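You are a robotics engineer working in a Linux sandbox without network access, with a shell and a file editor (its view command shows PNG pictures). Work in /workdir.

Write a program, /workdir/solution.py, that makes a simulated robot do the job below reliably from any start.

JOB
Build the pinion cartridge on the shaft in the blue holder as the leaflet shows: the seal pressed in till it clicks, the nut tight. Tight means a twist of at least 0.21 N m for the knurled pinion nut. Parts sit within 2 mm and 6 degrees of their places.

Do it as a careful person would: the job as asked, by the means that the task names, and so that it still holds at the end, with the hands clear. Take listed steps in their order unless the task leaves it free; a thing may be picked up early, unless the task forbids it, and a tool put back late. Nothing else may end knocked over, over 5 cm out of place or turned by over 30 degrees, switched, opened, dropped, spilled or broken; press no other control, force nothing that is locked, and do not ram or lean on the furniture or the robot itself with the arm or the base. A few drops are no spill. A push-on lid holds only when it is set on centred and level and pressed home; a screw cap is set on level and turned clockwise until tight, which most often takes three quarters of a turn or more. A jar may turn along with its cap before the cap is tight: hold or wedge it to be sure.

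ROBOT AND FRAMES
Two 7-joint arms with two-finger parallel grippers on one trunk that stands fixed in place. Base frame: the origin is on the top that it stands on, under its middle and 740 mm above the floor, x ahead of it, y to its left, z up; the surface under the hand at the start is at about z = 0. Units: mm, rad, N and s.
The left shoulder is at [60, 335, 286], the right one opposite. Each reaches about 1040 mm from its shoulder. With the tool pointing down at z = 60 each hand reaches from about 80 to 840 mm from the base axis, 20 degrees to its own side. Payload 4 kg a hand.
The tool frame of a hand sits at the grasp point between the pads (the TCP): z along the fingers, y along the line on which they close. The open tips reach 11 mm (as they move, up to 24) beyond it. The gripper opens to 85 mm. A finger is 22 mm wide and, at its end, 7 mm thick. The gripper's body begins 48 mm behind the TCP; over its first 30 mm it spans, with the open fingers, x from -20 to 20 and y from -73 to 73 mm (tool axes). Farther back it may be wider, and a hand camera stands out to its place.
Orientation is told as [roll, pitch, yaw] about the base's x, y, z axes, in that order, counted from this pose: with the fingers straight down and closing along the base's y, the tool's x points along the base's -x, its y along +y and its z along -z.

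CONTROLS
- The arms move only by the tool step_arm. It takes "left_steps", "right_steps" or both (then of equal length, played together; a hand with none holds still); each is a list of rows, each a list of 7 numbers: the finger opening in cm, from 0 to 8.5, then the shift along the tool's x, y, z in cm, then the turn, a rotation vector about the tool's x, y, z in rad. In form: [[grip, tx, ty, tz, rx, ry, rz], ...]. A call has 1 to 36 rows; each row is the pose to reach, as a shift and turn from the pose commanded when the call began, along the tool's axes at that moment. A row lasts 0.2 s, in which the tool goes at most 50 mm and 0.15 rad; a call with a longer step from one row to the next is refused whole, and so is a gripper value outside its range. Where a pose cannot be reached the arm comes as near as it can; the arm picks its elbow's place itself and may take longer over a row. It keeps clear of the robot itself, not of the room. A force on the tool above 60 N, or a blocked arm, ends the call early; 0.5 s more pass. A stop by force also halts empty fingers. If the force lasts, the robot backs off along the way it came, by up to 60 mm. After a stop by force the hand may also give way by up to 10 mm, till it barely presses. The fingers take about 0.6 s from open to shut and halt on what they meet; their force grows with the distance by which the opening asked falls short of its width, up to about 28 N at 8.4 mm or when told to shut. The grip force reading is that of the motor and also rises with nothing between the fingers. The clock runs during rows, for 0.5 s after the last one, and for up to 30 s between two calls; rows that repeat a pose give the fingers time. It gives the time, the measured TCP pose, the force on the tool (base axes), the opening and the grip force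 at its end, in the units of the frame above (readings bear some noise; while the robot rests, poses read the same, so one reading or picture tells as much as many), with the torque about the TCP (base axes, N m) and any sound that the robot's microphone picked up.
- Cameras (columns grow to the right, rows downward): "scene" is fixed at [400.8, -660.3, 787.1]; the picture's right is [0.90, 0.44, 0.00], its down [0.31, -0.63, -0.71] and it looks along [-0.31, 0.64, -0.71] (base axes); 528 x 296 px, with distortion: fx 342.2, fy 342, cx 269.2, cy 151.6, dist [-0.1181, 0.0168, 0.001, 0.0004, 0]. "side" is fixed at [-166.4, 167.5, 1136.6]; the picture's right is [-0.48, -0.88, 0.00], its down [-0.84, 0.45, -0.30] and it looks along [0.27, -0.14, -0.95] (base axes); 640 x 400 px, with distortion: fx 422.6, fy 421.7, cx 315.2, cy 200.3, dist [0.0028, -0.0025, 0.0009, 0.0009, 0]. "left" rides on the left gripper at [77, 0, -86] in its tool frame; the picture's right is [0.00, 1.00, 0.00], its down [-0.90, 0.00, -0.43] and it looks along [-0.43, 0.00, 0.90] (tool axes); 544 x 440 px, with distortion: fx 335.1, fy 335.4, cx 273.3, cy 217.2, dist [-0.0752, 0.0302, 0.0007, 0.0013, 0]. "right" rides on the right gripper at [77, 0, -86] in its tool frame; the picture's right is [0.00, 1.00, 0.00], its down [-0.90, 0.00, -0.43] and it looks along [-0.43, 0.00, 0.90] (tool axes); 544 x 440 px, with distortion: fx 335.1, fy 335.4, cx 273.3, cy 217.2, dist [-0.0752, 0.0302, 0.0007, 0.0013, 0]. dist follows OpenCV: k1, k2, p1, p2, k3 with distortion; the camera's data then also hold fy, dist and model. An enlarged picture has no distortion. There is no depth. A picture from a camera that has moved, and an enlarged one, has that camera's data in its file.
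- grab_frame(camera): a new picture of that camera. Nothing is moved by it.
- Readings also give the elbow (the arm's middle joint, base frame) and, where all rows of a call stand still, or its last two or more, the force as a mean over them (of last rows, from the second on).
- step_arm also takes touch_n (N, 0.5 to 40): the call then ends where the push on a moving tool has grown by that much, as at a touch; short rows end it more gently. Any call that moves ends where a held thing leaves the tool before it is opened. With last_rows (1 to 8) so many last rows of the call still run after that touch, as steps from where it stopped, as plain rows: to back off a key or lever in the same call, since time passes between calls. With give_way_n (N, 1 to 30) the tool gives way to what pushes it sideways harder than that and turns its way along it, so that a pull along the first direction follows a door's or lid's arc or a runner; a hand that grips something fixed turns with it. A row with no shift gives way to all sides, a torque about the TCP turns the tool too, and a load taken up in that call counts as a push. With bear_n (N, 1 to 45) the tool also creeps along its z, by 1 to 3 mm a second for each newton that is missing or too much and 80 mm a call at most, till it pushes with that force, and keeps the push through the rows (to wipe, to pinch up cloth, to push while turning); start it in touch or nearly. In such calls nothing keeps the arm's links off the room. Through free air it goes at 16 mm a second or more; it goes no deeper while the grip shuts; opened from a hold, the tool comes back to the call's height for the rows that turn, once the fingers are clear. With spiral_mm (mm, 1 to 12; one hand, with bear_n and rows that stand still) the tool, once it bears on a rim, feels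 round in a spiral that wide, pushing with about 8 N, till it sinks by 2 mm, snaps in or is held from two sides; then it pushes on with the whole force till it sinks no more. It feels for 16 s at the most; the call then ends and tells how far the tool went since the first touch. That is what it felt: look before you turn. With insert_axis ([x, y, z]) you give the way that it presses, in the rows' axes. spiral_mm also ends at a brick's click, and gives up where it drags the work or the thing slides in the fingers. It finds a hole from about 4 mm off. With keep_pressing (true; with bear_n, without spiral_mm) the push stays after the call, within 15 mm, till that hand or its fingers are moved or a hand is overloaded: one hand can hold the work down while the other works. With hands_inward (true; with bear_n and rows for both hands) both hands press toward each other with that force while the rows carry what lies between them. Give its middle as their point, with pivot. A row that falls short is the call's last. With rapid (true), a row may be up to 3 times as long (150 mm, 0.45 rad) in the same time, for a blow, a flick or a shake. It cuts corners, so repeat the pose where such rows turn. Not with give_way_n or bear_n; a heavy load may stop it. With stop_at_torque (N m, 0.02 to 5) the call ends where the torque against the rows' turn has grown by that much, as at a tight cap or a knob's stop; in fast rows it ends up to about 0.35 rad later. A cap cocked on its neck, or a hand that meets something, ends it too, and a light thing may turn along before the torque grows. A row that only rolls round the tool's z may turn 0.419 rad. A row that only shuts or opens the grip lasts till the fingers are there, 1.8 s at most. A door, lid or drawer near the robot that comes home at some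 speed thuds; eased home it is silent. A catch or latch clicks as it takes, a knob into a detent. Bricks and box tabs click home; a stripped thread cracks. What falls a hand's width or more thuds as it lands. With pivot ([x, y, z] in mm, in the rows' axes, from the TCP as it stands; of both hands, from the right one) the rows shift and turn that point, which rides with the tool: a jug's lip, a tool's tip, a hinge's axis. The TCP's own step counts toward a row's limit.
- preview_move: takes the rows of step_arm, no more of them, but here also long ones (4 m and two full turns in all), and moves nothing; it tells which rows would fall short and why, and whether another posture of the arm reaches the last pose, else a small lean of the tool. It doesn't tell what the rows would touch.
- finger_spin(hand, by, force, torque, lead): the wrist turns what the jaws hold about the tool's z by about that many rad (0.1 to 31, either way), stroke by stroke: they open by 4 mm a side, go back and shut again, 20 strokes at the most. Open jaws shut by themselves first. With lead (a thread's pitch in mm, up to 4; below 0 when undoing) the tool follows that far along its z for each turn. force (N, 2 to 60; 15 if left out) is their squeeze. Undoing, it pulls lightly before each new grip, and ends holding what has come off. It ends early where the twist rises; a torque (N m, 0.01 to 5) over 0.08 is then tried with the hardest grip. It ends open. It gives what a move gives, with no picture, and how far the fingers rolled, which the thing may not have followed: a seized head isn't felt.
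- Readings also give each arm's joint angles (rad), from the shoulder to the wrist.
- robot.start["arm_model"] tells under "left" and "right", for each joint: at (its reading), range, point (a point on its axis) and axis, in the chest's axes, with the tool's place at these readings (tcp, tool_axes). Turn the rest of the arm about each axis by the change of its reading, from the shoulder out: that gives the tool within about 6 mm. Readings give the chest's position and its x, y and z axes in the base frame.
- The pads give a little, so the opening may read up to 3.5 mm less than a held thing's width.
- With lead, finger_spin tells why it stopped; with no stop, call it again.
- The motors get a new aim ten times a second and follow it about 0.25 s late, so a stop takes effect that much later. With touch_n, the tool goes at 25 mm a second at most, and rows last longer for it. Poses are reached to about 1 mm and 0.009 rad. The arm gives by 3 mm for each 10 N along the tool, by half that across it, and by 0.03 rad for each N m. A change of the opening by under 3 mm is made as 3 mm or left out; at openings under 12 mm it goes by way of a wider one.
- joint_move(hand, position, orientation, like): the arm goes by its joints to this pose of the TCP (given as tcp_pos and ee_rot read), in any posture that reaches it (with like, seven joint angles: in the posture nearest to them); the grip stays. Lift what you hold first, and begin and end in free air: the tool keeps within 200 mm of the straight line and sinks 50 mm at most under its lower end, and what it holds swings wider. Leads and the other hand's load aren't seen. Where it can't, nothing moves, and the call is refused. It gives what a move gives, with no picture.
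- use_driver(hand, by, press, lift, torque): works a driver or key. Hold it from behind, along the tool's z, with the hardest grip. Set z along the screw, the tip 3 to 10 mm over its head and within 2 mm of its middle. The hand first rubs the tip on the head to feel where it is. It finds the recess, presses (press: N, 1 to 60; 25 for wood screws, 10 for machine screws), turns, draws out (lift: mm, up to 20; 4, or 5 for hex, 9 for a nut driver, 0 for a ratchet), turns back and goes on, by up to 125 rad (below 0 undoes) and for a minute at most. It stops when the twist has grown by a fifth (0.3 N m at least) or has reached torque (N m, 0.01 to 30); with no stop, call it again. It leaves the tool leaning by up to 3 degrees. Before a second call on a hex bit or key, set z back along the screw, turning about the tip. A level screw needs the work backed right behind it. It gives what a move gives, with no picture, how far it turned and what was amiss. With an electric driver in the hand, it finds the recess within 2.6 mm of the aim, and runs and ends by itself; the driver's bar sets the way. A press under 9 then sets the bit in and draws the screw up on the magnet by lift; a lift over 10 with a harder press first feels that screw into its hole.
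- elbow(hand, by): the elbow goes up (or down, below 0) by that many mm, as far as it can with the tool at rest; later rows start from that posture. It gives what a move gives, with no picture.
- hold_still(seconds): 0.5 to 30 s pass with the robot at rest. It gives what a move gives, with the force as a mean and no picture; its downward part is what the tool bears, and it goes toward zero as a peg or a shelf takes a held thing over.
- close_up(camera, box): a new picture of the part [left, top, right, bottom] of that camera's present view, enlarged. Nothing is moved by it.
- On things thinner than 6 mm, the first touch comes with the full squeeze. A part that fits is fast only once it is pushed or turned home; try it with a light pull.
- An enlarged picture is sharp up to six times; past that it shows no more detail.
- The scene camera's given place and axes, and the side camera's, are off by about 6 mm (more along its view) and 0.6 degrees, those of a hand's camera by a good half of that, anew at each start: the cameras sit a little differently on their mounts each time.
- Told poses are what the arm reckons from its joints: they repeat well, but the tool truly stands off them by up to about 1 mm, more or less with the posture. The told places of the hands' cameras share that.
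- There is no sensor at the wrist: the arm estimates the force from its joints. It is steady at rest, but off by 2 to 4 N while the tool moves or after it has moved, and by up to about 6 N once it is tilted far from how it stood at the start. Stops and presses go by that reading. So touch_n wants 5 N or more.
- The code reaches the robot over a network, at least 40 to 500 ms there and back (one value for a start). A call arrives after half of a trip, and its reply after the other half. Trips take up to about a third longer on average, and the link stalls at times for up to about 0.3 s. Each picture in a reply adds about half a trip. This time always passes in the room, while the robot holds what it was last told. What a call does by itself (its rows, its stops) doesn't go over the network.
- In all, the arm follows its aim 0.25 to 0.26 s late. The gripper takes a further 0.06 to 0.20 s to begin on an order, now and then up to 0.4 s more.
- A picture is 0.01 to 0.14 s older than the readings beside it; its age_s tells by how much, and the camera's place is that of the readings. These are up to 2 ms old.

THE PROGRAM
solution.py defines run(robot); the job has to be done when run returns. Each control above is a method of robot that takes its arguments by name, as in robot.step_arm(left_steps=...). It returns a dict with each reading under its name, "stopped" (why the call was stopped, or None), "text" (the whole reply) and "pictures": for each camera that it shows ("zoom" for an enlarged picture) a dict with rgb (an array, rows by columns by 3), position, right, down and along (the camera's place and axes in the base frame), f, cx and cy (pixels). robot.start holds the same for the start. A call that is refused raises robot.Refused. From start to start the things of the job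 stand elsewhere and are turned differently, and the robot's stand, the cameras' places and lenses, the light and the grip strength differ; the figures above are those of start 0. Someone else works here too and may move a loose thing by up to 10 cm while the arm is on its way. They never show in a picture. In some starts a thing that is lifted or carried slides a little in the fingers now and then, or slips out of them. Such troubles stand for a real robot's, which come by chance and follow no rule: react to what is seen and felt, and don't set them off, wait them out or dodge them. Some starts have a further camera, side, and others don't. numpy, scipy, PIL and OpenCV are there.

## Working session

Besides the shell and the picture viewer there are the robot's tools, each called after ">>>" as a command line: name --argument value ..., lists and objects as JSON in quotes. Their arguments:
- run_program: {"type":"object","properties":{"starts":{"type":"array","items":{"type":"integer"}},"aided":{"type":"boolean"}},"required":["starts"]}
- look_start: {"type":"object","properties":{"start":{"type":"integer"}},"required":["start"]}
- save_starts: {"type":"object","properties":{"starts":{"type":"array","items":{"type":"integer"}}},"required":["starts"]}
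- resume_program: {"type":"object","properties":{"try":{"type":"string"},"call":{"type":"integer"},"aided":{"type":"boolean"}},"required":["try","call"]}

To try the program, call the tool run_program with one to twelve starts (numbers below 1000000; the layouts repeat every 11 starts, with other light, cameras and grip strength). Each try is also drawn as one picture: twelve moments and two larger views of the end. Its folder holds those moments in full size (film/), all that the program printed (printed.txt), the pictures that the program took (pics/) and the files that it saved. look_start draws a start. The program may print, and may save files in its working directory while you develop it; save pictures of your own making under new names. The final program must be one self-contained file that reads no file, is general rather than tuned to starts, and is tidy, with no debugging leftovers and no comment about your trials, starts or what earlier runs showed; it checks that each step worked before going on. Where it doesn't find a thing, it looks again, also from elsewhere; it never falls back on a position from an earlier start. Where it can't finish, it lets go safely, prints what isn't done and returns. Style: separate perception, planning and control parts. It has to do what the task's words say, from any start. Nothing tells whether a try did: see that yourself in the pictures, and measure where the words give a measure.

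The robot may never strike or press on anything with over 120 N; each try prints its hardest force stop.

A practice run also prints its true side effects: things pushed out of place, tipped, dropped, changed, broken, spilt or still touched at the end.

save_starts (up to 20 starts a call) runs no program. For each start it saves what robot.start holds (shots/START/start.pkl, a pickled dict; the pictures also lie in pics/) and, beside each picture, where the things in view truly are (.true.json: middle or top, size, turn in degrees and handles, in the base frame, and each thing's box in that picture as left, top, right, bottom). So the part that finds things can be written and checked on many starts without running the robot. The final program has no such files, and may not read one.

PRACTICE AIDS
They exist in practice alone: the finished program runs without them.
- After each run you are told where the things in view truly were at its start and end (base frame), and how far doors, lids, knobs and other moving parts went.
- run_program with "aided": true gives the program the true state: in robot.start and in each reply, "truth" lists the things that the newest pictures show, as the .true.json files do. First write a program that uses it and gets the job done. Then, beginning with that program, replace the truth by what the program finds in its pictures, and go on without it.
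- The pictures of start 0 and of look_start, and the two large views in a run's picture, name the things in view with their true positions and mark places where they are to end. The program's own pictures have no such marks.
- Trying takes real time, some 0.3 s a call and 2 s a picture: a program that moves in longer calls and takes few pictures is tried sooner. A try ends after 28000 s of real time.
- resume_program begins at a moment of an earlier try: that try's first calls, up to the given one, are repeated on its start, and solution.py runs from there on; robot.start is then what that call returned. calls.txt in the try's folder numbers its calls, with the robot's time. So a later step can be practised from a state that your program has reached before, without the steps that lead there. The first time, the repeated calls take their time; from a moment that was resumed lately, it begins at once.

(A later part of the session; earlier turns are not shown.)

```bash
cd /workdir && cat src/vision.py src/scout.py
```

```text
import cv2
from copy import copy
from scipy.optimize import least_squares
from scipy.ndimage import gaussian_filter1d
from parts import *
from plan import *

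CAMERA_AXES = rot([0, -CAMERA_PITCH, 0]) @ np.array([[0., -1., 0.], [1., 0., 0.], [0., 0., 1.]])


def camera_pose(tcp, axes, mount):
    """Place and axes (right, down, along) of a hand's camera; mount holds its small shift and turn in the tool."""
    return tcp + axes @ (CAMERA_PLACE + mount[:3]), axes @ rot(mount[3:]) @ CAMERA_AXES


def fit_mount(shots):
    """The camera's mount, the shaft's tip and how many shots agree, from (tcp, axes, seen) shots of the tip."""
    def misses(x):
        rows = []
        for tcp, axes, seen in shots:
            eye, camera = camera_pose(tcp, axes, x[:6])
            rows.append(((x[6:] - eye) @ camera - seen) / [0.2, 0.2, 0.5])
        return np.concatenate(rows + [x[:3] / 4, x[3:6] / 0.006, [(x[8] - SHAFT_TOP) / 0.2]])
    eye, camera = camera_pose(*shots[0][:2], np.zeros(6))
    found = least_squares(misses, [0] * 6 + list(eye + camera @ shots[0][2]), x_scale='jac')
    worst = np.abs(found.fun[:-7]).reshape(-1, 3).max(1)
    if worst.max() > 2.5 and len(shots) > 3:
        return fit_mount([shot for shot, miss in zip(shots, worst) if miss < worst.max()])
    return found.x[:6], found.x[6:], len(shots)


def circle(count):
    angles = (np.arange(count) + 0.5) * 2 * np.pi / count
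    return np.stack([np.cos(angles), np.sin(angles), np.zeros(count)], 1)


def tilted(tilt):
    return rot([tilt[0], tilt[1], 0])


@dataclass
class Sighting:
    """A turned part as fitted to a picture: the middle of its foot, its tilt and how well its edges match."""
    foot: np.ndarray
    tilt: np.ndarray
    match: float
    ring_match: np.ndarray


class View:
    """A picture together with the pose of its camera in the base frame."""

    def __init__(self, picture, pose=None):
        self.lens = {key: picture.get(key) for key in ('f', 'fy', 'cx', 'cy', 'dist')}
        self.eye, self.axes = pose or (np.array(picture['position'], float),
                                       np.column_stack([picture[key] for key in ('right', 'down', 'along')]))
        self.rgb = np.asarray(picture['rgb'], np.float32)
        # The square root evens out the contrast of dark and bright parts.
        self.tone = np.sqrt((self.rgb + 6) / (np.percentile(self.rgb, 75) + 6)).astype(np.float32)

    def unsquashed(self, middle, squash):
        """The view in which a thing squashed about its middle has its own shape again."""
        view = copy(self)
        view.eye, view.axes = middle + np.linalg.solve(squash, self.eye - middle), squash.T @ self.axes
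        return view

    def project(self, points):
        x, y, z = np.moveaxis((points - self.eye) @ self.axes, -1, 0)
        z = np.maximum(z, 0.4 * np.hypot(x, y) + 1e-6)
        x, y, lens = x / z, y / z, self.lens
        if lens['dist'] is not None:
            k1, k2, p1, p2, k3 = lens['dist']
            rr = x * x + y * y
            radial = 1 + rr * (k1 + rr * (k2 + rr * k3))
            x, y = (x * radial + 2 * p1 * x * y + p2 * (rr + 2 * x * x),
                    y * radial + p1 * (rr + 2 * y * y) + 2 * p2 * x * y)
        return np.stack([lens['f'] * x + lens['cx'], (lens['fy'] or lens['f']) * y + lens['cy']], -1)

    def level(self, point, height):
        """Where the line of sight through a point has this height; a thing's direction is surer than its distance."""
        return self.eye + (point - self.eye) * (self.eye[2] - height) / (self.eye[2] - point[2])

    def inside(self, pixels, border=2):
        return ((pixels >= border) & (pixels < np.array(self.rgb.shape[1::-1]) - 1 - border)).all(-1)

    def scale(self, point):
        """Pixels to the mm at this point."""
        return self.lens['f'] / max((point - self.eye) @ self.axes[:, 2], 1.0)

    @staticmethod
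    def sample(image, pixels):
        pixels = pixels.astype(np.float32)
        flat = pixels.reshape(-1, pixels.shape[-2], 2)
        values = cv2.remap(image, flat, None, cv2.INTER_LINEAR, borderMode=cv2.BORDER_REPLICATE)
        return values.reshape(pixels.shape[:-1] + image.shape[2:])

    def plan(self, middle, half, pitch, image):
        """The picture laid onto a level square about middle; rows run along y, columns along x."""
        steps = np.arange(-round(half / pitch), round(half / pitch) + 1) * pitch
        pixels = self.project(middle + np.stack([*np.meshgrid(steps, steps), np.zeros((len(steps),) * 2)], -1))
        blur = 0.45 * max(self.scale(middle) * pitch, 1.2)
        return self.sample(cv2.GaussianBlur(image, (0, 0), blur), pixels), self.inside(pixels), steps


class RingSearch:
    """Scores every place on a level square by how well a part's circular edges fit the picture there."""

    def __init__(self, view, middle, half, pitch):
        self.view, self.middle, self.pitch, self.cache = view, middle, pitch, {}
        plan, seen, self.steps = view.plan(middle, half, pitch, view.tone)
        gx, gy = (cv2.Sobel(plan, cv2.CV_32F, dx, 1 - dx) / 8 for dx in (1, 0))
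        xx, yy, xy = (gx * gx).mean(2), (gy * gy).mean(2), (gx * gy).mean(2)
        weight = cv2.erode(seen.astype(np.float32), None) / (xx + yy + 0.02 ** 2)
        self.fields = (xx - yy) * weight, 2 * xy * weight

    def ring(self, radius):
        key = round(radius / self.pitch, 1)
        if key not in self.cache:
            y, x = np.mgrid[(slice(-int(key) - 2, int(key) + 3),) * 2]
            band = np.maximum(1 - np.abs(np.hypot(x, y) - key), 0)
            angle = 2 * np.arctan2(y, x)
            self.cache[key] = sum(
                cv2.filter2D(field, -1, (wave * band / band.sum()).astype(np.float32), borderType=cv2.BORDER_CONSTANT)
                for field, wave in zip(self.fields, (np.cos(angle), np.sin(angle))))
        return self.cache[key]

    def score(self, rings, height):
        """The score map for a part whose foot stands at this height."""
        eye, total = self.view.eye, 0
        nadir = (eye[:2] - self.middle[:2] - self.steps[0]) / self.pitch
        for radius, z in rings:
            grow = (eye[2] - self.middle[2]) / max(eye[2] - height - z, 20)
            warp = np.column_stack([grow * np.eye(2), nadir * (1 - grow)])
            total = total + cv2.warpAffine(self.ring(radius * grow), warp, self.fields[0].shape,
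                                           flags=cv2.INTER_LINEAR | cv2.WARP_INVERSE_MAP)
        return total / len(rings)

    def peaks(self, rings, height, count=1, within=np.inf):
        """The best places for the part's foot, each with its score."""
        score = self.score(rings, height)
        near = np.hypot(*np.meshgrid(self.steps, self.steps)) <= within
        rows, columns = np.nonzero((score >= cv2.dilate(score * near, np.ones((7, 7)))) & near)
        return [(score[rows[i], columns[i]], np.array([self.middle[0] + self.steps[columns[i]],
                                                       self.middle[1] + self.steps[rows[i]], height]))
                for i in np.argsort(-score[rows, columns])[:count]]


def fit_rings(view, rings, foot, tilt=(0, 0), rise=2.0, sway=0.001):
    """Refine a part's pose on its circular edges; rise (mm) and sway (rad) tell how far height and tilt are in doubt."""
    rings = np.asarray(rings, float)
    shape = rings[:, :1, None] * circle(72) + rings[:, 1:, None] * UP
    pivot = rings[:, 1].mean() * UP
    scale = view.scale(foot + pivot)
    image = cv2.GaussianBlur(view.tone, (0, 0), 0.7 if scale < 3 else 1.0)
    first = np.array([*(foot + tilted(tilt) @ pivot), *tilt], float)
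    state, prior = first.copy(), np.diag(1 / np.array([50, 50, rise, sway, sway]) ** 2)
    snug = max(0.2 * scale, 0.6)

    def pixels_at(s):
        return view.project((shape - pivot) @ tilted(s[3:]).T + s[:3])
    for window in snug * np.array([3.5, 2.5, 2, 1.5, 1.2, 1.2]):
        pixels = pixels_at(state)
        along = unit(np.roll(pixels, -1, 1) - np.roll(pixels, 1, 1) + 1e-9)
        normal = along[..., ::-1] * [1, -1]
        offsets = np.arange(-np.ceil(4 * window) - 2, np.ceil(4 * window) + 3) / 2
        lines = pixels[..., None, :] + offsets[:, None] * normal[..., None, :]
        sides = [view.sample(image, lines + side * along[..., None, :]) for side in (-1, 0, 1)]
        profile = sum(sides) / 3
        across = np.sqrt(((profile[..., 2:, :] - profile[..., :-2, :]) ** 2).mean(-1))
        skew = np.sqrt(((sides[2] - sides[0])[..., 1:-1, :] ** 2).mean(-1)) / 2
        before, here, after = across[..., :-2], across[..., 1:-1], across[..., 2:]
        crest = (here >= before) & (here > after) & (skew[..., 1:-1] < 0.5 * here)
        shift = offsets[2:-2] + 0.25 * (before - after) / np.minimum(before - 2 * here + after, -1e-9)
        merit = crest * here ** 2 / (here ** 2 + 0.012 ** 2) * view.inside(pixels)[..., None]
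        best = (merit * np.sqrt(here) / (1 + (shift / window) ** 4)).argmax(-1)[..., None]
        miss, merit = (np.take_along_axis(a, best, -1)[..., 0] for a in (shift, merit))
        miss = np.where(merit > 0, miss, 0)
        steps = np.diag([0.1, 0.1, 0.1, 0.002, 0.002])
        jac = np.stack([((pixels_at(state + s) - pixels) * normal).sum(-1).ravel() / s.sum() for s in steps], 1)
        weight = (merit / (1 + (miss / window) ** 2) ** 2).ravel() / (3 * snug ** 2)
        state += np.linalg.solve(jac.T * weight @ jac + prior, jac.T @ (weight * miss.ravel()) + prior @ (first - state))
    match = (merit * (np.abs(miss) < 1.5 * snug)).mean(1)
    return Sighting(state[:3] - tilted(state[3:]) @ pivot, state[3:], match.mean(), match)


def locate(view, rings, near, within, heights=(0,), **doubt):
    """The best fit of a part whose foot is within this distance of near, at one of these heights above it."""
    rings = np.asarray(rings, float)
    middle = near + rings[:, 1].max() * UP
    pitch = max(1 / view.scale(middle), 0.35, within / 150)
    search = RingSearch(view, middle, within + 1.2 * rings[:, 0].max() + 0.5 * np.ptp(rings[:, 1]) + 3, pitch)
    peaks = [peak for height in heights for peak in search.peaks(rings, near[2] + height, 2, within + np.ptp(heights))]
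    peaks.sort(key=lambda peak: -peak[0])
    fits = [fit_rings(view, rings, foot, **doubt) for _, foot in peaks[:3]]
    return max(fits, key=lambda fit: fit.match, default=Sighting(near, np.zeros(2), 0.0, np.zeros(len(rings))))


def sixfold_peak(score):
    """The angle, within a sixth of a turn, at which a score taken round a circle peaks, and its mean there."""
    folded = score.reshape(6, -1).mean(0)
    return (folded.argmax() + 0.5) * 2 * np.pi / len(score), folded.max()


def spline_phase(view, tip):
    """Where the shaft's splines point, from the bright ridges of their lead-ins."""
    radius, height = SPLINE_RIDGE
    points = np.append(tip[:2], height) + (radius + np.array([-0.5, 0, 0.5]))[:, None, None] * circle(720)
    tone = gaussian_filter1d(view.sample(view.tone, view.project(points)).mean((0, 2)), 2, mode='wrap')
    ridge = np.maximum(tone - np.maximum(np.roll(tone, 11), np.roll(tone, -11)), 0)
    return sixfold_peak(gaussian_filter1d(ridge / (ridge + 0.15), 3, mode='wrap'))


def hole_phase(view, part, sighting):
    """Where a part's bolt holes lie, from their outlines."""
    radius, height, size = part.holes
    turn, image = tilted(sighting.tilt), cv2.GaussianBlur(view.tone, (0, 0), 1.0)
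    middles = radius * circle(720)[:, None] + height * UP
    inner, outer = (view.sample(image, view.project((middles + r * circle(24)) @ turn.T + sighting.foot))
                    for r in (size - 0.35, size + 0.35))
    step = ((outer - inner) ** 2).mean(-1)
    return sixfold_peak((step / (step + 0.05 ** 2)).mean(1))


def tint_of(rgb):
    red, green, blue = np.moveaxis(rgb / (rgb.mean(-1, keepdims=True) + 12), -1, 0)
    return np.select([(blue - red > 0.45) & (blue - green > 0.2), green - np.maximum(red, blue) > 0.14,
                      red - green > 0.36, np.minimum(red, green) - blue > 0.36],
                     ['blue', 'green', 'red', 'brass'], 'grey')


def has_tints(view, part, sighting):
    """Whether the part's colours show where they should."""
    turn = tilted(sighting.tilt)
    return all((tint_of(view.sample(view.rgb, view.project((radius * circle(36) + z * UP) @ turn.T + sighting.foot)))
                == tint).mean() > 0.35 for radius, z, tint in part.tints)


def find_holder(view):
    """The middle and the turn of the blue square plate, if all of it shows."""
    plan, seen, steps = view.plan(view.eye * [1, 1, 0] + 8 * UP, 500, 1.5, view.rgb)
    blue = cv2.morphologyEx(((tint_of(plan) == 'blue') & seen).astype(np.uint8), cv2.MORPH_OPEN, np.ones((3, 3)))
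    blue = cv2.morphologyEx(blue, cv2.MORPH_CLOSE, np.ones((5, 5)))
    for outline in cv2.findContours(blue, cv2.RETR_EXTERNAL, cv2.CHAIN_APPROX_NONE)[0]:
        middle, sides, angle = cv2.minAreaRect(outline)
        filled = cv2.contourArea(cv2.convexHull(outline)) / (np.prod(sides) + 1)
        if np.abs(1.5 * np.array(sides) - HOLDER_SIDE).max() < 11 and filled > 0.8:
            return view.eye[:2] + steps[0] + 1.5 * np.array(middle), np.radians(angle)
    return None


def candidates(view, parts):
    """Places in a wide picture where one of these parts may lie, the likeliest first."""
    ahead = view.eye - view.axes[:, 2] * (view.eye[2] - 12) / view.axes[2, 2]
    search = RingSearch(view, ahead, 0.9 * view.eye[2], 1.0)
    peaks = [peak for part in parts for peak in search.peaks(part.rings, part.shelf, 3) if peak[0] > 0.42]
    return [foot for _, foot in sorted(peaks, key=lambda peak: -peak[0])]


def recognise(view, near):
    """Which part lies about here in an enlarged picture, and where its foot is; None twice if none does."""
    best, found = 0.52, (None, None)
    for part in LEAFLET_ORDER:
        start = near * [1, 1, 0] + part.shelf * UP
        fit = locate(view, part.rings, start, 12, (0, -part.shelf) if part.shelf else (0,), rise=6)
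        score = fit.match - 0.008 * abs(fit.foot[2] - part.shelf)
        if score > 0.4 and has_tints(view, part, fit): log('recognise', near, part.name, score, fit.ring_match, fit.foot[2])  # dbg
        if score > best and fit.ring_match.min() > 0.3 and -18 < fit.foot[2] < 32 and has_tints(view, part, fit):
            best, found = score, (part, view.level(fit.foot, part.shelf))
    return found
from control import *
from vision import *
from tactics import *


class Scout:
    """Takes the hands, and with them the cameras, to where they are needed."""

    def __init__(self, robot, planner, arms, bench, tactics):
        self.robot, self.planner, self.arms, self.bench, self.tactics = robot, planner, arms, bench, tactics
        self.mounts = {}

    def go(self, arm, postures):
        """Take the arm to the first of these postures, after moving the other one out of the way of all."""
        idle = self.arms[HANDS[arm.hand == 'left']]
        way = np.linspace(self.planner.posture[arm.hand], postures[0], 5)
        for rest in self.planner.rests(idle.hand, np.vstack([way[1:], postures]))[:4]:
            with suppress(Trouble):
                idle.travel(rest)
                break
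        arm.travel(postures[0])

    def take(self, stances, opening=None):
        """Go to the start of the best stance to which there is a way; returns its arm and the stance."""
        for stance in sorted(stances, key=self.planner.effort)[:16:3]:
            arm = self.arms[stance.hand]
            try:
                arm.grip(opening or arm.opening)
                self.go(arm, stance.postures)
                return arm, stance
            except Dropped:
                raise
            except Trouble:
                log('take failed', sys.exc_info()[1])  # dbg
                continue
        raise Trouble('no arm can get there')

    def look(self, arm, point=None, radius=None):
        """A picture from the resting hand; enlarged about a point if one is given."""
        arm.call('hold_still', seconds=0.5)
        return self.picture(arm, point, radius)

    def picture(self, arm, point=None, radius=None):
        pose = camera_pose(arm.tcp, arm.axes, self.mounts.get(arm.hand, np.zeros(6)))
        if point is None:
            return View(self.robot.grab_frame(camera=arm.hand)['pictures'][arm.hand], pose)
        whole = View(self.robot.start['pictures'][arm.hand], pose)
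        size = np.array(whole.rgb.shape[1::-1])
        half = size / 2 * np.clip(2 * radius * whole.scale(point) / size[1], 1 / 6, 0.99)
        middle = np.clip(whole.project(point), half, size - half)
        box = [int(round(v)) for v in (*(middle - half), *(middle + half))]
        return View(self.robot.close_up(camera=arm.hand, box=box)['pictures']['zoom'], pose)

    def outlooks(self, hand):
        """Random postures from which the hand's camera looks down on the bench, with the camera's poses."""
        planner, kin, count = self.planner, self.planner.arms[hand], 1500
        draw = planner.random.uniform
        tcp = draw((*planner.room[0], 235), (*planner.room[1], 310), (count, 3))
        axes = rot(draw(-np.pi, np.pi, (count, 1)) * UP) @ TOOL_DOWN @ rot(draw(0.15, 0.7, (count, 1)) * [0, 1, 0])
        reach = np.linalg.norm(tcp - kin.hand * axes[:, :, 2] - kin.shoulder, axis=1)
        q = kin.seeds(tcp, axes, *np.zeros((3, count)))[(reach > 250) & (reach < 710)]
        q = q[kin.slack(q) > 0.15]
        q = q[planner.gap(hand, q, hand_balls(85), np.vstack([planner.things, planner.tower]), table=True) > 30]
        _, _, tcp, axes = kin.forward(q)
        return q, tcp + axes @ CAMERA_PLACE, axes @ CAMERA_AXES

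    def chances(self, eyes, cameras, spots, hand=None):
        """The chance that a thing at each spot is made out from each camera pose; with hand, past the robot too."""
        rays = spots - eyes[:, None]
        x, y, z = np.moveaxis(rays @ cameras, -1, 0)
        framed = (np.abs(x) < 0.72 * z) & (y > -0.56 * z) & ((y < 0.08 * z) | (y < 0.42 * z) & (np.abs(x) < 0.22 * z))
        chance = framed * np.interp(-unit(rays)[..., 2], np.cos(np.radians([48, 38, 24])), [0, 0.5, 0.92])
        if hand:
            idle = HANDS[hand == 'left']
            bodies = np.vstack([self.planner.body(idle, self.planner.posture[idle]), MAST_BALLS])
            posts = np.vstack([self.planner.fixed_posts, self.planner.tower])
            for eye, row in zip(eyes, chance):
                line = eye + np.linspace(0.1, 0.97, 12)[:, None] * (spots[row > 0] - eye)[:, None]
                row[row > 0] *= np.minimum(post_gap(line, posts).min((1, 2)), ball_gap(line, bodies).min((1, 2))) > 15
        return chance

    def next_outlook(self, spots, weights):
        """Move one of the cameras to where it stands to find the most for the way; returns its arm."""
        planner, options = self.planner, []
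        for hand in HANDS:
            q, eyes, cameras = self.outlooks(hand)
            way = 1.5 + planner.travel(q, planner.posture[hand])
            best = np.argsort(-(self.chances(eyes, cameras, spots) @ weights) / way)[:40]
            gains = self.chances(eyes[best], cameras[best], spots, hand) @ weights / way[best]
            options += [(gain, hand, posture) for gain, posture in zip(gains, q[best])]
        for _, hand, posture in sorted(options, key=lambda option: -option[0])[:10]:
            with suppress(Trouble):
                self.arms[hand].grip(85)
                self.go(self.arms[hand], posture[None])
                return self.arms[hand]
        raise Trouble('there is no place to look from')

    def scan(self, arm, view, parts):
        """Take a close look at whatever in the view may be one of these parts, and note where they lie."""
        bench, tried = self.bench, []
        for near in candidates(view, parts):
            known = tried + list(bench.places.values())
            if any(np.hypot(*(near - foot)[:2]) < 22 for foot in known) or not bench.may_hold_part(near):
                continue
            tried.append(near)
            part, foot = recognise(self.picture(arm, near + 15 * UP, 48), near)
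            if part and part not in bench.fitted:
                bench.note(part, foot)
            if all(part in bench.places for part in parts):
                return

    def search(self, parts, views=12):
        """Look over the bench, from one place after another, till the holder and these parts are found."""
        bench = self.bench
        spots = np.mgrid[-150:520:30, -900:901:30, 10:11].reshape(3, -1).T.astype(float)
        spots = spots[post_gap(spots, self.planner.fixed_posts).min(1) > 15]
        unseen = np.ones(len(spots))
        for _ in range(views):
            missing = [part for part in parts if part not in bench.places]
            if bench.tip is not None and not missing:
                return
            weights = unseen * bench.likelihood(spots, missing)
            wanted = weights > 0.02 * weights.max()
            arm = self.next_outlook(spots[wanted], weights[wanted])
            view = self.look(arm)
            holder = find_holder(view) if bench.tip is None else None
            log('survey', arm.hand, view.eye, holder)  # dbg
            if holder:
                bench.note_holder(*holder)
            self.scan(arm, view, missing)
            unseen *= 1 - self.chances(view.eye[None], view.axes[None], spots, arm.hand)[0]

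    def calibrate(self, hand):
        """Learn how the hand's camera sits, from several views of the shaft's tip."""
        arm, stance = self.take(self.tactics.round_tip(hand), 85)
        tip, shots = self.bench.tip, []
        for k, (tcp, axes) in enumerate(zip(stance.points, stance.turns)):
            arm.move(tcp, axes)
            if k == 2:
                continue
            view = self.look(arm, tip, 18 if shots else 30)
            seen = locate(view, TIP_RINGS, tip, 8 if shots else 16, (-5, 0, 5), rise=10)
            log('calib', seen.foot, seen.match)  # dbg
            if seen.match > 0.7:
                tip = seen.foot
                shots.append((arm.tcp, arm.axes, (seen.foot - view.eye) @ view.axes))
        mount, tip, agreeing = fit_mount(shots) if shots else (None, None, 0)
        log('calibrated', hand, len(shots), mount, tip, agreeing)  # dbg
        if agreeing < 5:
            raise Trouble("the shaft's tip did not show clearly")
        self.mounts[hand] = mount
        self.bench.tip = np.append(tip[:2], SHAFT_TOP)
        self.bench.update()
```

```bash
cd /workdir && cat src/job.py src/dbg.py src/exp8.py
```

```text
import sys
from contextlib import suppress
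from functools import partial
from scout import *

ATTEMPTS = 8
ALIGN_HEIGHT = 138.0    # a held part's foot hovers here while it is centred on the shaft
CLEAR_HEIGHT = 195.0    # the TCP's height at which fingers and part are clear of the shaft
NUT_TORQUES = (0.3, 0.25)


class Job:
    """Builds the cartridge step by step; each step checks its result and raises Trouble where it failed."""

    def __init__(self, robot):
        self.planner = Planner(robot.start)
        self.arms = {hand: Arm(robot, self.planner, hand) for hand in HANDS}
        self.bench = Bench(self.planner)
        self.tactics = Tactics(self.planner, self.bench)
        self.scout = Scout(robot, self.planner, self.arms, self.bench, self.tactics)

    def steps(self):
        yield 'find the holder and the parts', self.survey
        for part in LEAFLET_ORDER:
            yield f'fit the {part.name}', partial(self.fit, part)
            if part is SEAL:
                yield 'press the seal in', self.press_seal
        yield 'tighten the nut', self.tighten

    def persist(self, name, step):
        """Try a step till it works, each time another way; returns whether it did."""
        for attempt in range(ATTEMPTS):
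            self.planner.whim = 0.6 * attempt
            try:
                step()
                return True
            except Trouble as trouble:
                print(f'Trying to {name}: {trouble}.')
                log('TROUBLE', name, trouble)  # dbg
                self.empty_hands()
        return False

    def survey(self):
        self.scout.search(LEAFLET_ORDER)
        if self.bench.tip is None or len(self.bench.places) < len(LEAFLET_ORDER) - 1:
            raise Trouble('not everything was found')
        self.bench.close_survey()

    def fit(self, part):
        """Bring a part to the shaft, unless it has got there already, and see that it lies in its place."""
        bench = self.bench
        seen = self.inspect(part, part.seat) if bench.may_be_on_shaft(part) else None
        if seen is None:
            arm, phase = self.fetch(part)
            self.mount(arm, part, phase)
            seen = self.inspect(part, part.seat, arm)
        if seen is None:
            raise Trouble('it does not show on the shaft')
        if seen.foot[2] > part.seat + 3.5:
            self.press(seen.foot[2] + part.height, part.rings[0][0] + part.rings[-1][0] - 4, (8,))
            raise Trouble('it sat too high and was nudged down')
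        bench.fitted.append(part)
        bench.update()

    def fetch(self, part):
        """Get the part into a hand, held so that it can go on the shaft."""
        bench, ready = self.bench, self.scout.mounts
        self.scout.search([part])
        if part not in bench.places:
            raise Trouble('it was not found')
        stance = self.tactics.carry(part, bench.places[part], ready)
        if stance is None:
            relay = self.tactics.relay(part, ready)
            if relay is None:
                raise Trouble('no hand can take it')
            log('RELAY', relay[0].hand, relay[0].lean, relay[1])  # dbg
            self.set_down(self.pick(part, relay[0])[0], relay[1])
            return self.fetch(part)
        if stance.hand not in ready:
            self.scout.calibrate(stance.hand)
        return self.pick(part, stance)

    def sight_loose(self, arm, part, within):
        """Look at a part that lies under the hand, and note its exact place."""
        bench, foot = self.bench, self.bench.places[part]
        view = self.scout.look(arm, foot + part.height * UP, part.radius + within + 2)
        seen = locate(view, part.rings, foot, within, (0, -foot[2]) if foot[2] else (0,), rise=5)
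        log('loose', seen.foot, seen.match, seen.ring_match)  # dbg
        if seen.match < 0.5:
            bench.forget(part)
            raise Trouble('it is no longer where it was')
        other_level = arm.hand in self.scout.mounts and abs(seen.foot[2] - foot[2]) > 4
        bench.note(part, view.level(seen.foot, max(seen.foot[2], 0) if other_level else foot[2]))
        return view, seen

    def pick(self, part, stance):
        """Take a loose part; returns the arm and the turn from the tool's yaw to the part's bolt holes."""
        bench = self.bench
        arm, _ = self.scout.take([stance], part.width + 14)
        log('pick', arm.hand, stance.yaw, stance.lean, stance.cost, stance.postures[0])  # dbg
        offset = hold_offset(stance.turns[0], stance.lean, part)
        view, seen = self.sight_loose(arm, part, 14)
        phase = hole_phase(view, part, seen)[0] - stance.yaw if part.holes else 0.0
        hold = bench.places[part] + offset
        arm.move(hold + (part.height - part.hold + 12) * UP)
        if arm.feel(hold, speed=22) and arm.tcp[2] > hold[2] + 1.5:
            bench.forget_around(hold)
            raise Trouble('the fingers met something on the way down')
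        self.sight_loose(arm, part, 6)
        if np.linalg.norm(bench.places[part] + offset - hold) > 2.5:
            raise Trouble('it has shifted between the fingers')
        arm.grip(part.width - part.squeeze)
        bench.forget(part)
        if not holds(part, arm.width):
            raise Trouble(f'the fingers closed to {arm.width:.0f} mm, which is not its width')
        arm.part, arm.lean = part, stance.lean
        arm.move(hold + 15 * UP, speed=60)
        arm.move(stance.points[0])
        return arm, phase

    def set_down(self, arm, spot):
        """Put the held part down gently on a free spot."""
        part = arm.part
        _, stance = self.scout.take(self.tactics.on_bench(arm.hand, part, spot, [arm.lean]))
        arm.move(stance.points[1] + 5 * UP)
        arm.feel(stance.points[2] - 1.5 * UP)
        arm.release()
        self.bench.note(part, spot)
        arm.move(stance.points[0])

    def sight_held(self, arm, part):
        """The held part, and the shaft's tip seen through its bore."""
        foot = arm.tcp - hold_offset(arm.axes, arm.lean, part)
        view = self.scout.look(arm, foot + part.height * UP, min(part.radius, 30) + 7)
        squash = arm.axes @ np.diag([1, (arm.width + 1) / part.width if part is SEAL else 1, 1]) @ arm.axes.T
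        held = locate(view.unsquashed(foot, squash), part.rings, foot, 6, rise=1.5, sway=0.02)
        held.foot = foot + squash @ (held.foot - foot)
        tip = locate(view, TIP_RINGS, self.bench.tip, 3, rise=0.3)
        log('held', held.foot - foot, np.degrees(held.tilt), held.match, 'tip', tip.foot, tip.match)  # dbg
        return view, held, tip

    def align(self, arm, part, height, tolerance):
        """Centre the held part on the shaft with its foot at this height; returns the TCP's height above the foot."""
        bench = self.bench
        for count in range(7):
            view, held, tip = self.sight_held(arm, part)
            if held.match < 0.45:
                raise Trouble('it does not sit in the fingers as it should')
            bench.note_tip(tip)
            miss = (bench.tip - held.foot) * [1, 1, 0]
            turn = wrap(bench.phase - hole_phase(view, part, held)[0], SIXTH) if part is FLANGE else 0.0
            log('miss', miss, np.degrees(turn))  # dbg
            if tip.match > 0.45 and max(np.linalg.norm(miss), 13 * abs(turn)) < tolerance + 0.08 * count:
                return arm.tcp[2] - held.foot[2]
            (aim, axes), = arm.arc(held.foot, [turn])
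            aim = aim + 0.75 * miss + (height - held.foot[2]) * UP
            # Each correction ends with the same short descent, so that the joints' play is taken up as on the way down.
            arm.follow([(aim + rise * UP, axes) for rise in (6, 6, 3, 0)])
        raise Trouble('it could not be centred on the shaft')

    def lower(self, arm, part):
        """Feel the held part down the shaft; where it catches, centre it anew there and ease it past."""
        lowest = max(part.seat - 2, part.ledge + 1.5 + part.bite - part.hold)
        above = self.align(arm, part, ALIGN_HEIGHT, 0.4)
        for count in range(6):
            for stir in (0, 0.6, 1.2)[:count + 1]:
                if stir:
                    arm.stir(self.bench.axis, stir)
                arm.feel(np.append(arm.aim[:2], lowest + above))
                caught = arm.tcp[2] - above
                log('down', caught, 'wanted', lowest, arm.force)  # dbg
                if caught < max(lowest, part.seat) + 2.5:
                    return
            height = caught + 2.5 if caught > 110 else ALIGN_HEIGHT
            arm.rise(height + above, speed=40)
            above = self.align(arm, part, height, 0.2)
        raise Trouble('it does not go down the shaft')

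    def mount(self, arm, part, phase):
        """Carry the held part over the shaft, lower it to its place and let go."""
        bench = self.bench
        yaws = bench.phase - phase + SIXTH * np.arange(6) if part.holes else ALL_YAWS
        _, stance = self.scout.take(self.tactics.on_shaft(arm.hand, part, yaws, [arm.lean]))
        log('mount', stance.yaw, stance.cost, stance.postures[0])  # dbg
        arm.move(stance.points[0] - 24 * UP)
        self.lower(arm, part)
        self.sight_held(arm, part)  # dbg
        if part is NUT:
            arm.follow(arm.arc(bench.axis + arm.aim - arm.tcp, np.linspace(0, -NUT_FIRST_TURN, 15)[1:]))
        arm.release()
        bench.last_places[part] = bench.axis
        arm.move(np.append(arm.aim[:2], max(arm.aim[2] + 20, 150)))

    def inspect(self, part, seat, arm=None):
        """Look down on the shaft, by default with the nearest camera; returns the part's sighting there, or None."""
        bench = self.bench
        if arm is None:
            arm, _ = self.scout.take(self.tactics.over_shaft(self.scout.mounts, (170,), 85), 85)
        view = self.scout.look(arm, bench.axis + (seat + part.height) * UP, min(part.radius, 30) + 10)
        bench.note_tip(locate(view, TIP_RINGS, bench.tip, 4, rise=0.3))
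        phase, clear = spline_phase(view, bench.tip)
        if clear > 0.2 and LEAFLET_ORDER.index(part) < LEAFLET_ORDER.index(FLANGE):
            bench.phase = phase
        seen = locate(view, part.rings, bench.axis + seat * UP, 3, (0, 5, 10, 20), rise=10, sway=0.02)
        log('inspect', part.name, seen.foot - bench.axis - seat * UP, np.degrees(seen.tilt), seen.match, seen.ring_match, 'tip', bench.tip, np.degrees(phase), clear)  # dbg
        arm.rise(CLEAR_HEIGHT)
        return seen if seen.match > 0.35 else None

    def press(self, top, opening, forces):
        """Push down with both finger tips on what lies at this height, harder and harder till it clicks."""
        arm, stance = self.scout.take(
            self.tactics.over_shaft(self.scout.mounts, (170, top + 8, top - 5), opening), opening)
        arm.move(stance.points[1])
        arm.feel(stance.points[2])
        for force in forces:
            arm.bear(force)
            log('pressed', force, arm.tcp[2] - stance.points[2][2] + top - 5, arm.sounds)  # dbg
            if 'snap' in arm.sounds:
                break
        arm.rise(CLEAR_HEIGHT)

    def press_seal(self):
        self.press(SEAL.seat + 10, PRESS_OPENING, (24, 32, 40))
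        if not any('snap' in arm.sounds for arm in self.arms.values()):
            raise Trouble('no click was heard')

    def tighten(self):
        """Run the nut down, stroke by stroke, till the wrist feels the torque twice with the nut at the bottom."""
        arm, stance = self.scout.take(self.tactics.round_nut(self.scout.mounts), NUT.width + 16)
        log('spin', arm.hand, stance.yaw, stance.lean, stance.cost, stance.postures[1])  # dbg
        turned, stops = 0.0, 0
        while stops < 2 and turned < 60:
            arm.move(stance.points[1], stance.turns[1], spin=0.7)
            rolled, stopped = arm.spin(2.3 if stance.lean else 7.0, NUT_TORQUES[turned > 44])
            turned, stops = turned + max(rolled, 0.5), stops + 1 if stopped else 0
            log('spun', rolled, stopped, turned, nut_truth(self))  # dbg
        arm.rise(CLEAR_HEIGHT)
        if stops < 2:
            raise Trouble('it did not get tight')
        seen = self.inspect(NUT, NUT_TIGHT)
        if seen is None or seen.foot[2] > NUT_TIGHT + 3:
            raise Trouble('it is not down on the washer')

    def empty_hands(self):
        """Put down what the hands still hold, and lift them clear."""
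        bench = self.bench
        for arm in self.arms.values():
            part = arm.part
            with suppress(Trouble):
                if part and holds(part, arm.width):
                    arm.rise(CLEAR_HEIGHT, speed=60)
                    for spot in [bench.last_places[part], *bench.free_spots(part, arm.tcp)[:12:3]]:
                        if self.tactics.on_bench(arm.hand, part, spot, [arm.lean]):
                            self.set_down(arm, spot)
                            break
            if arm.part:
                bench.last_places[part] = arm.tcp
                arm.release()
            elif arm.width > arm.opening + 2:
                arm.grip(arm.width + 14)
            with suppress(Trouble):
                arm.rise(CLEAR_HEIGHT)

    def stand_clear(self):
        self.empty_hands()
        for arm in self.arms.values():
            with suppress(Trouble):
                arm.rise(CLEAR_HEIGHT + 70)


def holds(part, reading):
    """Whether the fingers stand as they do with this part between them; the soft seal gives way to them."""
    return part is SEAL or -4 < reading - part.width < 1.5


def run(robot):
    robot = spy(robot)  # dbg
    job = Job(robot)
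    steps = list(job.steps())
    steps = resume(job, robot, steps)  # dbg
    while steps and job.persist(*steps[0]):
        checkpoint(job, robot, steps)  # dbg
        del steps[0]
    job.stand_clear()
    print('Not done: ' + ', '.join(name for name, _ in steps) + '.' if steps else 'The cartridge is built.')
import pickle
import time
import re
import os
import sys
from control import *
LOG = open('log.txt', 'a', buffering=1)
RESUME = None
NAMES = dict(zip(LEAFLET_ORDER, ['brass depth shim', 'large bearing cone', 'large bearing cup', 'black spacer sleeve', 'red bearing cage', 'small bearing cup', 'small bearing cone', 'black oil slinger', 'green oil seal', 'splined drive flange', 'pinion washer', 'knurled pinion nut']))


def log(*a):
    print(*[np.round(x, 3 if x.size == 6 else 2).tolist() if isinstance(x, np.ndarray) else (round(float(x), 3) if isinstance(x, (float, np.floating)) else x) for x in a], file=LOG)


def caller_tag():
    f, names, part = sys._getframe(2), [], None
    while f:
        if f.f_code.co_name not in ('picture', 'look'):
            names.append(f.f_code.co_name)
        if part is None and f.f_code.co_name != 'scan' and isinstance(f.f_locals.get('part'), Part):
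            part = f.f_locals['part']
        f = f.f_back
    return names[0] + (' ' + part.name if part else '')


class Spy:
    """Logs every call."""
    def __init__(self, robot):
        self.r, self.start, self.Refused, self.truth, self.n, self.last = robot, robot.start, robot.Refused, {}, 0, robot.start
        self.note(robot.start)

    def note(self, r):
        for t in r.get('truth') or []:
            self.truth[t['name']] = t

    def __getattr__(self, name):
        def f(**k):
            self.n += 1
            try:
                r = getattr(self.r, name)(**k)
            except self.Refused as e:
                log(self.n, name, 'REFUSED', e)
                raise
            self.note(r)
            if 'left_tcp_pos' in r:
                self.last = r
                h = k.get('hand') or ('left' if 'left_steps' in k else 'right')
                o = {a: b for a, b in k.items() if not a.endswith('_steps') and a not in ('hand', 'position', 'orientation', 'like')}
                snd = [l for l in r['text'].split('\n') if not re.match(r'(left|right|time_s|chest|truth)', l)]
                log('  ', self.n, name, h, o or '', 't', r['time_s'], r[h + '_tcp_pos'], r[h + '_ee_rot'], 'F', r[h + '_ft_force'], 'w', r[h + '_gripper_width'], r[h + '_grip_force'], ' | '.join(snd)[:400])
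            else:
                tag = caller_tag()
                for cam, p in r.get('pictures', {}).items():
                    p = dict(p, tag=tag, camera=k['camera'], truth=r.get('truth'), reading={a: b for a, b in self.last.items() if a.startswith(('left', 'right', 'time'))})
                    p['rgb'] = None
                    pickle.dump(p, open(f'v{self.n:03d}.pkl', 'wb'))
                    t = [t for t in r.get('truth') or [] for q, n in NAMES.items() if n == t['name'] and tag.endswith(' ' + q.name)]
                    log('  ', self.n, name, k, tag)
                    if t:
                        log('    truth', self.n, [t[0][a] for a in ('centre', 'yaw', 'tilt', 'foot_top_z')])
            return r
        return f


def spy(robot):
    if RESUME:
        ck = pickle.load(open(RESUME, 'rb'))
        robot.start = {**ck['start'], **{k: v for k, v in robot.start.items() if k != 'pictures'}}
    return Spy(robot)


def checkpoint(job, robot, steps):
    b = job.bench
    named = lambda d: {p.name: f for p, f in d.items()}
    k = 16 - len(steps)
    pickle.dump(dict(n=robot.n, left=len(steps) - 1, start=robot.start, tip=b.tip, phase=b.phase, hy=b.holder_yaw, places=named(b.places), first=named(b.first_places), last=named(b.last_places), fitted=[p.name for p in b.fitted], mounts=job.scout.mounts, room=job.planner.room, strip=job.planner.strip), open(f'ck_{k}.pk', 'wb'))
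    log('===== DONE', steps[0][0], 'ck', k, 'call', robot.n, 't', robot.last['time_s'], 'cpu', round(time.process_time()))


def resume(job, robot, steps):
    if not RESUME:
        return steps
    ck, b, pl = pickle.load(open(RESUME, 'rb')), job.bench, job.planner
    robot.n = ck['n']
    by = {p.name: p for p in LEAFLET_ORDER}
    b.tip, b.phase, b.holder_yaw = ck['tip'], ck['phase'], ck['hy']
    b.places, b.first_places, b.last_places = ({by[n]: f for n, f in ck[k].items()} for k in ('places', 'first', 'last'))
    b.fitted = [by[n] for n in ck['fitted']]
    job.scout.mounts, pl.room, pl.strip, pl.floor = ck['mounts'], ck['room'], ck['strip'], 0
    b.update()
    return steps[-ck['left']:]


def nut_truth(job):
    r = job.scout.robot
    if not r.truth:
        return ''
    r.grab_frame(camera=min(job.arms.values(), key=lambda a: np.linalg.norm(a.tcp - job.bench.tip)).hand)
    return [r.truth[n][k] for n, k in ((NAMES[NUT], 'yaw'), (NAMES[NUT], 'foot_top_z'), ('pinion shaft', 'yaw'))]
def holds(*a):
    return True


def run(robot):
    robot = spy(robot)
    job = Job(robot)
    resume(job, robot, list(job.steps()))
    bench, part = job.bench, LARGE_CONE
    arm = job.arms['left']
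    arm.rise(195)
    for k, (lean, width, hold, bite) in enumerate(((0, 50, 0.0, 0.1), (0, 44, 4, 0.1), (0, 41, 9, 0.1), (0, 50, -1.0, 0.1), (8, 50, 0.3, 0.6), (8, 44, 5, 1.5), (16, 44, 6, 3), (0, 44, 4, 0.1), (16, 44, 6, 3))):
        for key, v in dict(width=width, hold=hold, bite=bite).items():
            object.__setattr__(part, key, v)
        log('=== TRY', lean, width, hold, bite)
        for again in range(2):
          try:
            job.scout.search([part])
            foot = bench.places[part]
            job.planner.whim = 0.5
            st = min(job.tactics.on_bench('left', part, foot, [np.radians(lean)]), key=job.planner.effort)
            job.pick(part, st)
            log('WIDTH', arm.width)
            job.sight_held(arm, part)
            for _ in range(2):
                arm.move(arm.aim + 50 * UP, speed=249)
                arm.move(arm.aim - 50 * UP, speed=249)
            arm.call('hold_still', seconds=3)
            job.sight_held(arm, part)
            log('WIDTH', arm.width)
            job.set_down(arm, bench.last_places[part])
            break
          except Trouble as e:
            log('TROUBLE', e)
            job.empty_hands()
            if isinstance(e, Dropped):
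                break
```

```bash
cd /workdir && ls runs && cat lg.py && for r in runs/027* runs/028* runs/026* runs/025*; do [ -f $r/log.txt ] && { echo "== $r"; awk '/DONE fit the brass shim/{f=1} /DONE fit the large bearing cone/{f=0} f' $r/log.txt | grep -E "step_arm|joint_move|TROUBLE" | awk '{print}' | grep -E " w (3[5-9]|4[0-5])\.|TROUBLE|left the tool" | sed -E 's/\[[^]]*\] F/F/' | cut -c1-170 | head -14; }; done
```

```text
002_start0
003_start0
004_start0
005_start0
007_start0
008_start0
009_start0
010_start0
011_start0
012_start0
013_start0
014_start0
015_start0
016_start0
017_start0
018_start0
019_start0
020_start0
021_start0
022_start0
023_start0
024_start0
025_start0
026_start111
026_start113
026_start116
026_start118
027_start110
028_start111
028_start112
028_start113
028_start114
028_start115
028_start116
029_start112
030_start112
import sys,re,glob
r,_,s=sys.argv[1].partition('_'); f=glob.glob('runs/%03d_start%s/log.txt'%(int(r),s or '*'))[0]; a=sys.argv[2] if len(sys.argv)>2 else ''; b=sys.argv[3] if len(sys.argv)>3 and sys.argv[3] else 'ZZZZ'; calls=len(sys.argv)>4
on=False
for l in open(f):
    if not on and re.search(a,l): on=True
    elif on and re.search(b,l): break
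    if on and (calls or not l.startswith('  ')) and not re.search('hold_still|close_up|grab_frame',l):
        l=re.sub(r'(\.\d\d\d)\d+',r'\1',l.rstrip()); l=re.sub(r'; the commanded pose.*?(\||$)','',l).replace('step_arm ','').replace(', ',',').replace('the force on the tool changed by as much as was asked','touch')
        print(l[:330])
== runs/027_start110
   82 step_arm right  t 142.1 [198.7, 64.6, 28.5] F [0.5, -0.6, -0.6] w 41.9 32.2 
   83 step_arm right  t 143.4 [198.7, 63.6, 43.5] F [-0.9, -0.6, -1.8] w 41.9 32.2 
   84 step_arm right  t 144.8 [202.3, 63.2, 81.4] F [-0.6, 0.5, -2.0] w 41.9 31.6 
   85 joint_move right  t 146.7 [202.9, 62.5, 191.9] F [-1.6, 0.5, -0.9] w 41.9 31.7 
   86 joint_move right  t 148.8 [175.3, -23.5, 193.4] F [1.1, 0.5, -2.4] w 41.9 31.8 
   87 step_arm right  t 149.9 [175.6, -23.0, 169.4] F [-0.4, -1.0, -2.2] w 41.9 31.9 
   90 step_arm right  t 153.9 [175.8, -22.9, 165.5] F [-1.2, -0.4, -1.5] w 41.9 31.9 
   93 step_arm right  t 157.8 [175.8, -22.4, 165.6] F [-0.1, 0.4, 0.1] w 41.9 32.1 
   96 step_arm right {'touch_n': 6.0} t 168.4 [175.8, -22.7, 67.6] F [-1.3, -1.7, 0.1] w 41.9 32.0 stopped in row 36 (right hand): the force on the tool changed by as muc
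== runs/028_start111
TROUBLE fit the large bearing cone no arm can get there
TROUBLE fit the large bearing cone no arm can get there
TROUBLE fit the large bearing cone no arm can get there
TROUBLE fit the large bearing cone no arm can get there
TROUBLE fit the large bearing cone no arm can get there
TROUBLE fit the large bearing cone no arm can get there
TROUBLE fit the large bearing cone no arm can get there
TROUBLE fit the large bearing cone no arm can get there
== runs/028_start112
   77 step_arm left  t 90.3 [257.8, -25.3, 29.0] F [-1.7, -0.2, 1.5] w 41.2 30.8 
   78 step_arm left  t 91.2 [258.3, -25.1, 43.4] F [-1.5, -0.8, -2.9] w 24.8 0.0 stopped in row 2 (left hand): the held thing left the tool; the commanded pose is now the
TROUBLE fit the large bearing cone the large bearing cone slipped out of the fingers
   94 step_arm left  t 112.6 [245.5, -14.0, 29.6] F [-0.4, -0.6, 0.3] w 41.2 30.7 
   95 step_arm left  t 113.6 [245.4, -14.1, 43.5] F [0.1, -1.1, -1.7] w 24.8 0.0 stopped in row 2 (left hand): the held thing left the tool; the commanded pose is now the
TROUBLE fit the large bearing cone the large bearing cone slipped out of the fingers
   111 step_arm left  t 134.3 [235.4, -12.9, 29.4] F [-1.1, -0.8, 1.5] w 40.8 31.0 
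   112 step_arm left  t 135.2 [235.3, -12.3, 43.1] F [-1.3, -0.9, -1.9] w 24.8 0.2 stopped in row 2 (left hand): the held thing left the tool; the commanded pose is now t
TROUBLE fit the large bearing cone the large bearing cone slipped out of the fingers
TROUBLE fit the large bearing cone it is no longer where it was
   138 step_arm left  t 168.5 [264.6, 67.4, 29.0] F [-0.7, -2.9, 0.7] w 41.6 30.5 
   139 step_arm left  t 169.4 [264.0, 66.7, 43.5] F [0.5, -1.3, -1.7] w 24.8 0.0 stopped in row 2 (left hand): the held thing left the tool; the commanded pose is now the
TROUBLE fit the large bearing cone the large bearing cone slipped out of the fingers
   155 step_arm left  t 189.1 [256.3, 68.9, 28.5] F [0.2, -0.3, -0.2] w 41.6 30.6 
== runs/028_start113
TROUBLE fit the large bearing cone it is no longer where it was
   91 step_arm left  t 152.9 [302.6, 99.6, 28.4] F [-0.2, 0.5, 1.0] w 42.4 30.4 
   92 step_arm left  t 154.3 [302.8, 99.2, 44.0] F [-0.6, -1.2, -2.2] w 42.4 30.7 
   93 step_arm left  t 155.7 [302.2, 99.9, 81.5] F [-0.3, -0.2, -2.5] w 42.4 31.3 
   94 joint_move left  t 157.3 [302.0, 99.8, 132.0] F [0.4, -0.8, -1.8] w 42.4 31.0 
   95 joint_move left  t 159.4 [175.9, 33.6, 193.6] F [-0.3, -0.1, -1.6] w 42.4 31.1 
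   96 step_arm left  t 160.7 [176.3, 34.1, 169.5] F [-1.4, 0.0, -0.8] w 42.4 30.4 
   99 step_arm left  t 164.7 [176.8, 33.5, 166.4] F [-0.1, 0.4, -1.0] w 42.4 30.7 
   102 step_arm left {'touch_n': 6.0} t 175.6 [176.8, 33.1, 67.6] F [-1.1, -0.9, 0.4] w 42.4 30.7 stopped in row 36 (left hand): the force on the tool changed by as much 
== runs/028_start114
   78 step_arm left  t 100.3 [135.1, -226.6, 29.1] F [1.8, 0.8, 1.8] w 41.6 29.7 
   79 step_arm left  t 101.3 [134.8, -226.1, 43.7] F [0.7, -0.9, -1.9] w 40.3 30.2 
   80 step_arm left  t 102.3 [137.6, -233.5, 81.6] F [1.2, -1.0, -1.8] w 40.3 29.7 
   82 joint_move left  t 109.7 [334.2, -134.2, 308.7] F [0.7, -0.5, -1.1] w 40.3 29.5 
   83 joint_move left  t 112.6 [180.1, -321.6, 193.0] F [2.1, -2.0, -2.3] w 40.3 29.6 
   84 step_arm left  t 113.4 [180.2, -321.0, 169.6] F [-0.1, 0.7, -2.4] w 40.3 29.7 
   87 step_arm left  t 116.0 [180.3, -320.8, 167.6] F [0.1, 0.5, -2.0] w 40.3 30.0 
   90 step_arm left {'touch_n': 6.0} t 123.0 [180.2, -320.6, 103.5] F [1.2, 0.4, 0.2] w 37.3 29.4 stopped in row 26 (left hand): the force on the tool changed by as much 
   91 step_arm left  t 123.9 [180.5, -321.0, 118.5] F [1.3, -0.3, -1.1] w 25.1 0.1 stopped in row 3 (left hand): the held thing left the tool; the commanded pose is now t
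TROUBLE fit the large bearing cone the large bearing cone slipped out of the fingers
== runs/028_start115
   71 step_arm left  t 103.3 [267.4, 43.5, 28.7] F [-0.4, -0.1, 1.4] w 41.6 44.2 
   72 step_arm left  t 104.5 [267.0, 43.6, 43.8] F [-0.3, 0.5, -2.0] w 41.6 43.6 
   73 step_arm left  t 105.7 [265.1, 46.5, 81.9] F [0.9, 0.4, -2.5] w 41.6 44.2 
   74 joint_move left  t 107.6 [264.6, 46.6, 192.5] F [-0.6, 0.4, -1.7] w 41.6 43.6 
   75 joint_move left  t 109.4 [127.8, 32.3, 193.2] F [0.9, -0.2, -2.1] w 41.6 43.6 
   76 step_arm left  t 110.6 [128.7, 32.8, 169.6] F [-0.8, 1.4, -1.5] w 41.6 43.5 
   79 step_arm left {'touch_n': 6.0} t 120.8 [128.3, 32.0, 68.0] F [0.7, 0.3, 1.4] w 41.6 43.4 stopped in row 36 (left hand): the force on the tool changed by as much as 
== runs/028_start116
   77 step_arm left  t 106.2 [184.9, -84.6, 28.7] F [-0.4, -0.5, 1.1] w 41.1 27.5 
   78 step_arm left  t 107.6 [185.0, -85.1, 43.5] F [-0.5, 0.5, 0.7] w 25.2 0.0 stopped in row 2 (left hand): the held thing left the tool; the commanded pose is now the 
TROUBLE fit the large bearing cone the large bearing cone slipped out of the fingers
   94 step_arm left  t 130.4 [182.9, -84.4, 28.5] F [0.7, -0.3, 1.8] w 41.4 28.2 
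   95 step_arm left  t 131.6 [183.2, -83.7, 43.5] F [0.1, -0.6, -0.7] w 41.4 28.1 
   96 step_arm left  t 132.7 [182.8, -84.7, 82.1] F [-0.4, -0.7, 2.3] w 25.2 0.0 stopped in row 2 (left hand): the held thing left the tool; the commanded pose is now the
TROUBLE fit the large bearing cone the large bearing cone slipped out of the fingers
   145 step_arm left  t 222.4 [183.6, -77.0, 29.0] F [0.4, 0.0, 0.7] w 40.7 27.9 
   146 step_arm left  t 223.6 [183.6, -76.7, 43.4] F [0.0, -0.8, -1.4] w 40.7 28.0 
   147 step_arm left  t 224.8 [180.9, -79.9, 81.9] F [1.4, -1.9, -0.2] w 40.7 27.4 
   148 joint_move left  t 227.2 [136.1, -20.8, 198.6] F [1.2, 0.2, -0.4] w 21.1 0.0 stopped (left hand): the held thing left the tool; the commanded pose is now the measu
TROUBLE fit the large bearing cone the large bearing cone slipped out of the fingers
== runs/026_start111
== runs/026_start113
== runs/026_start116
== runs/026_start118
== runs/025_start0
```

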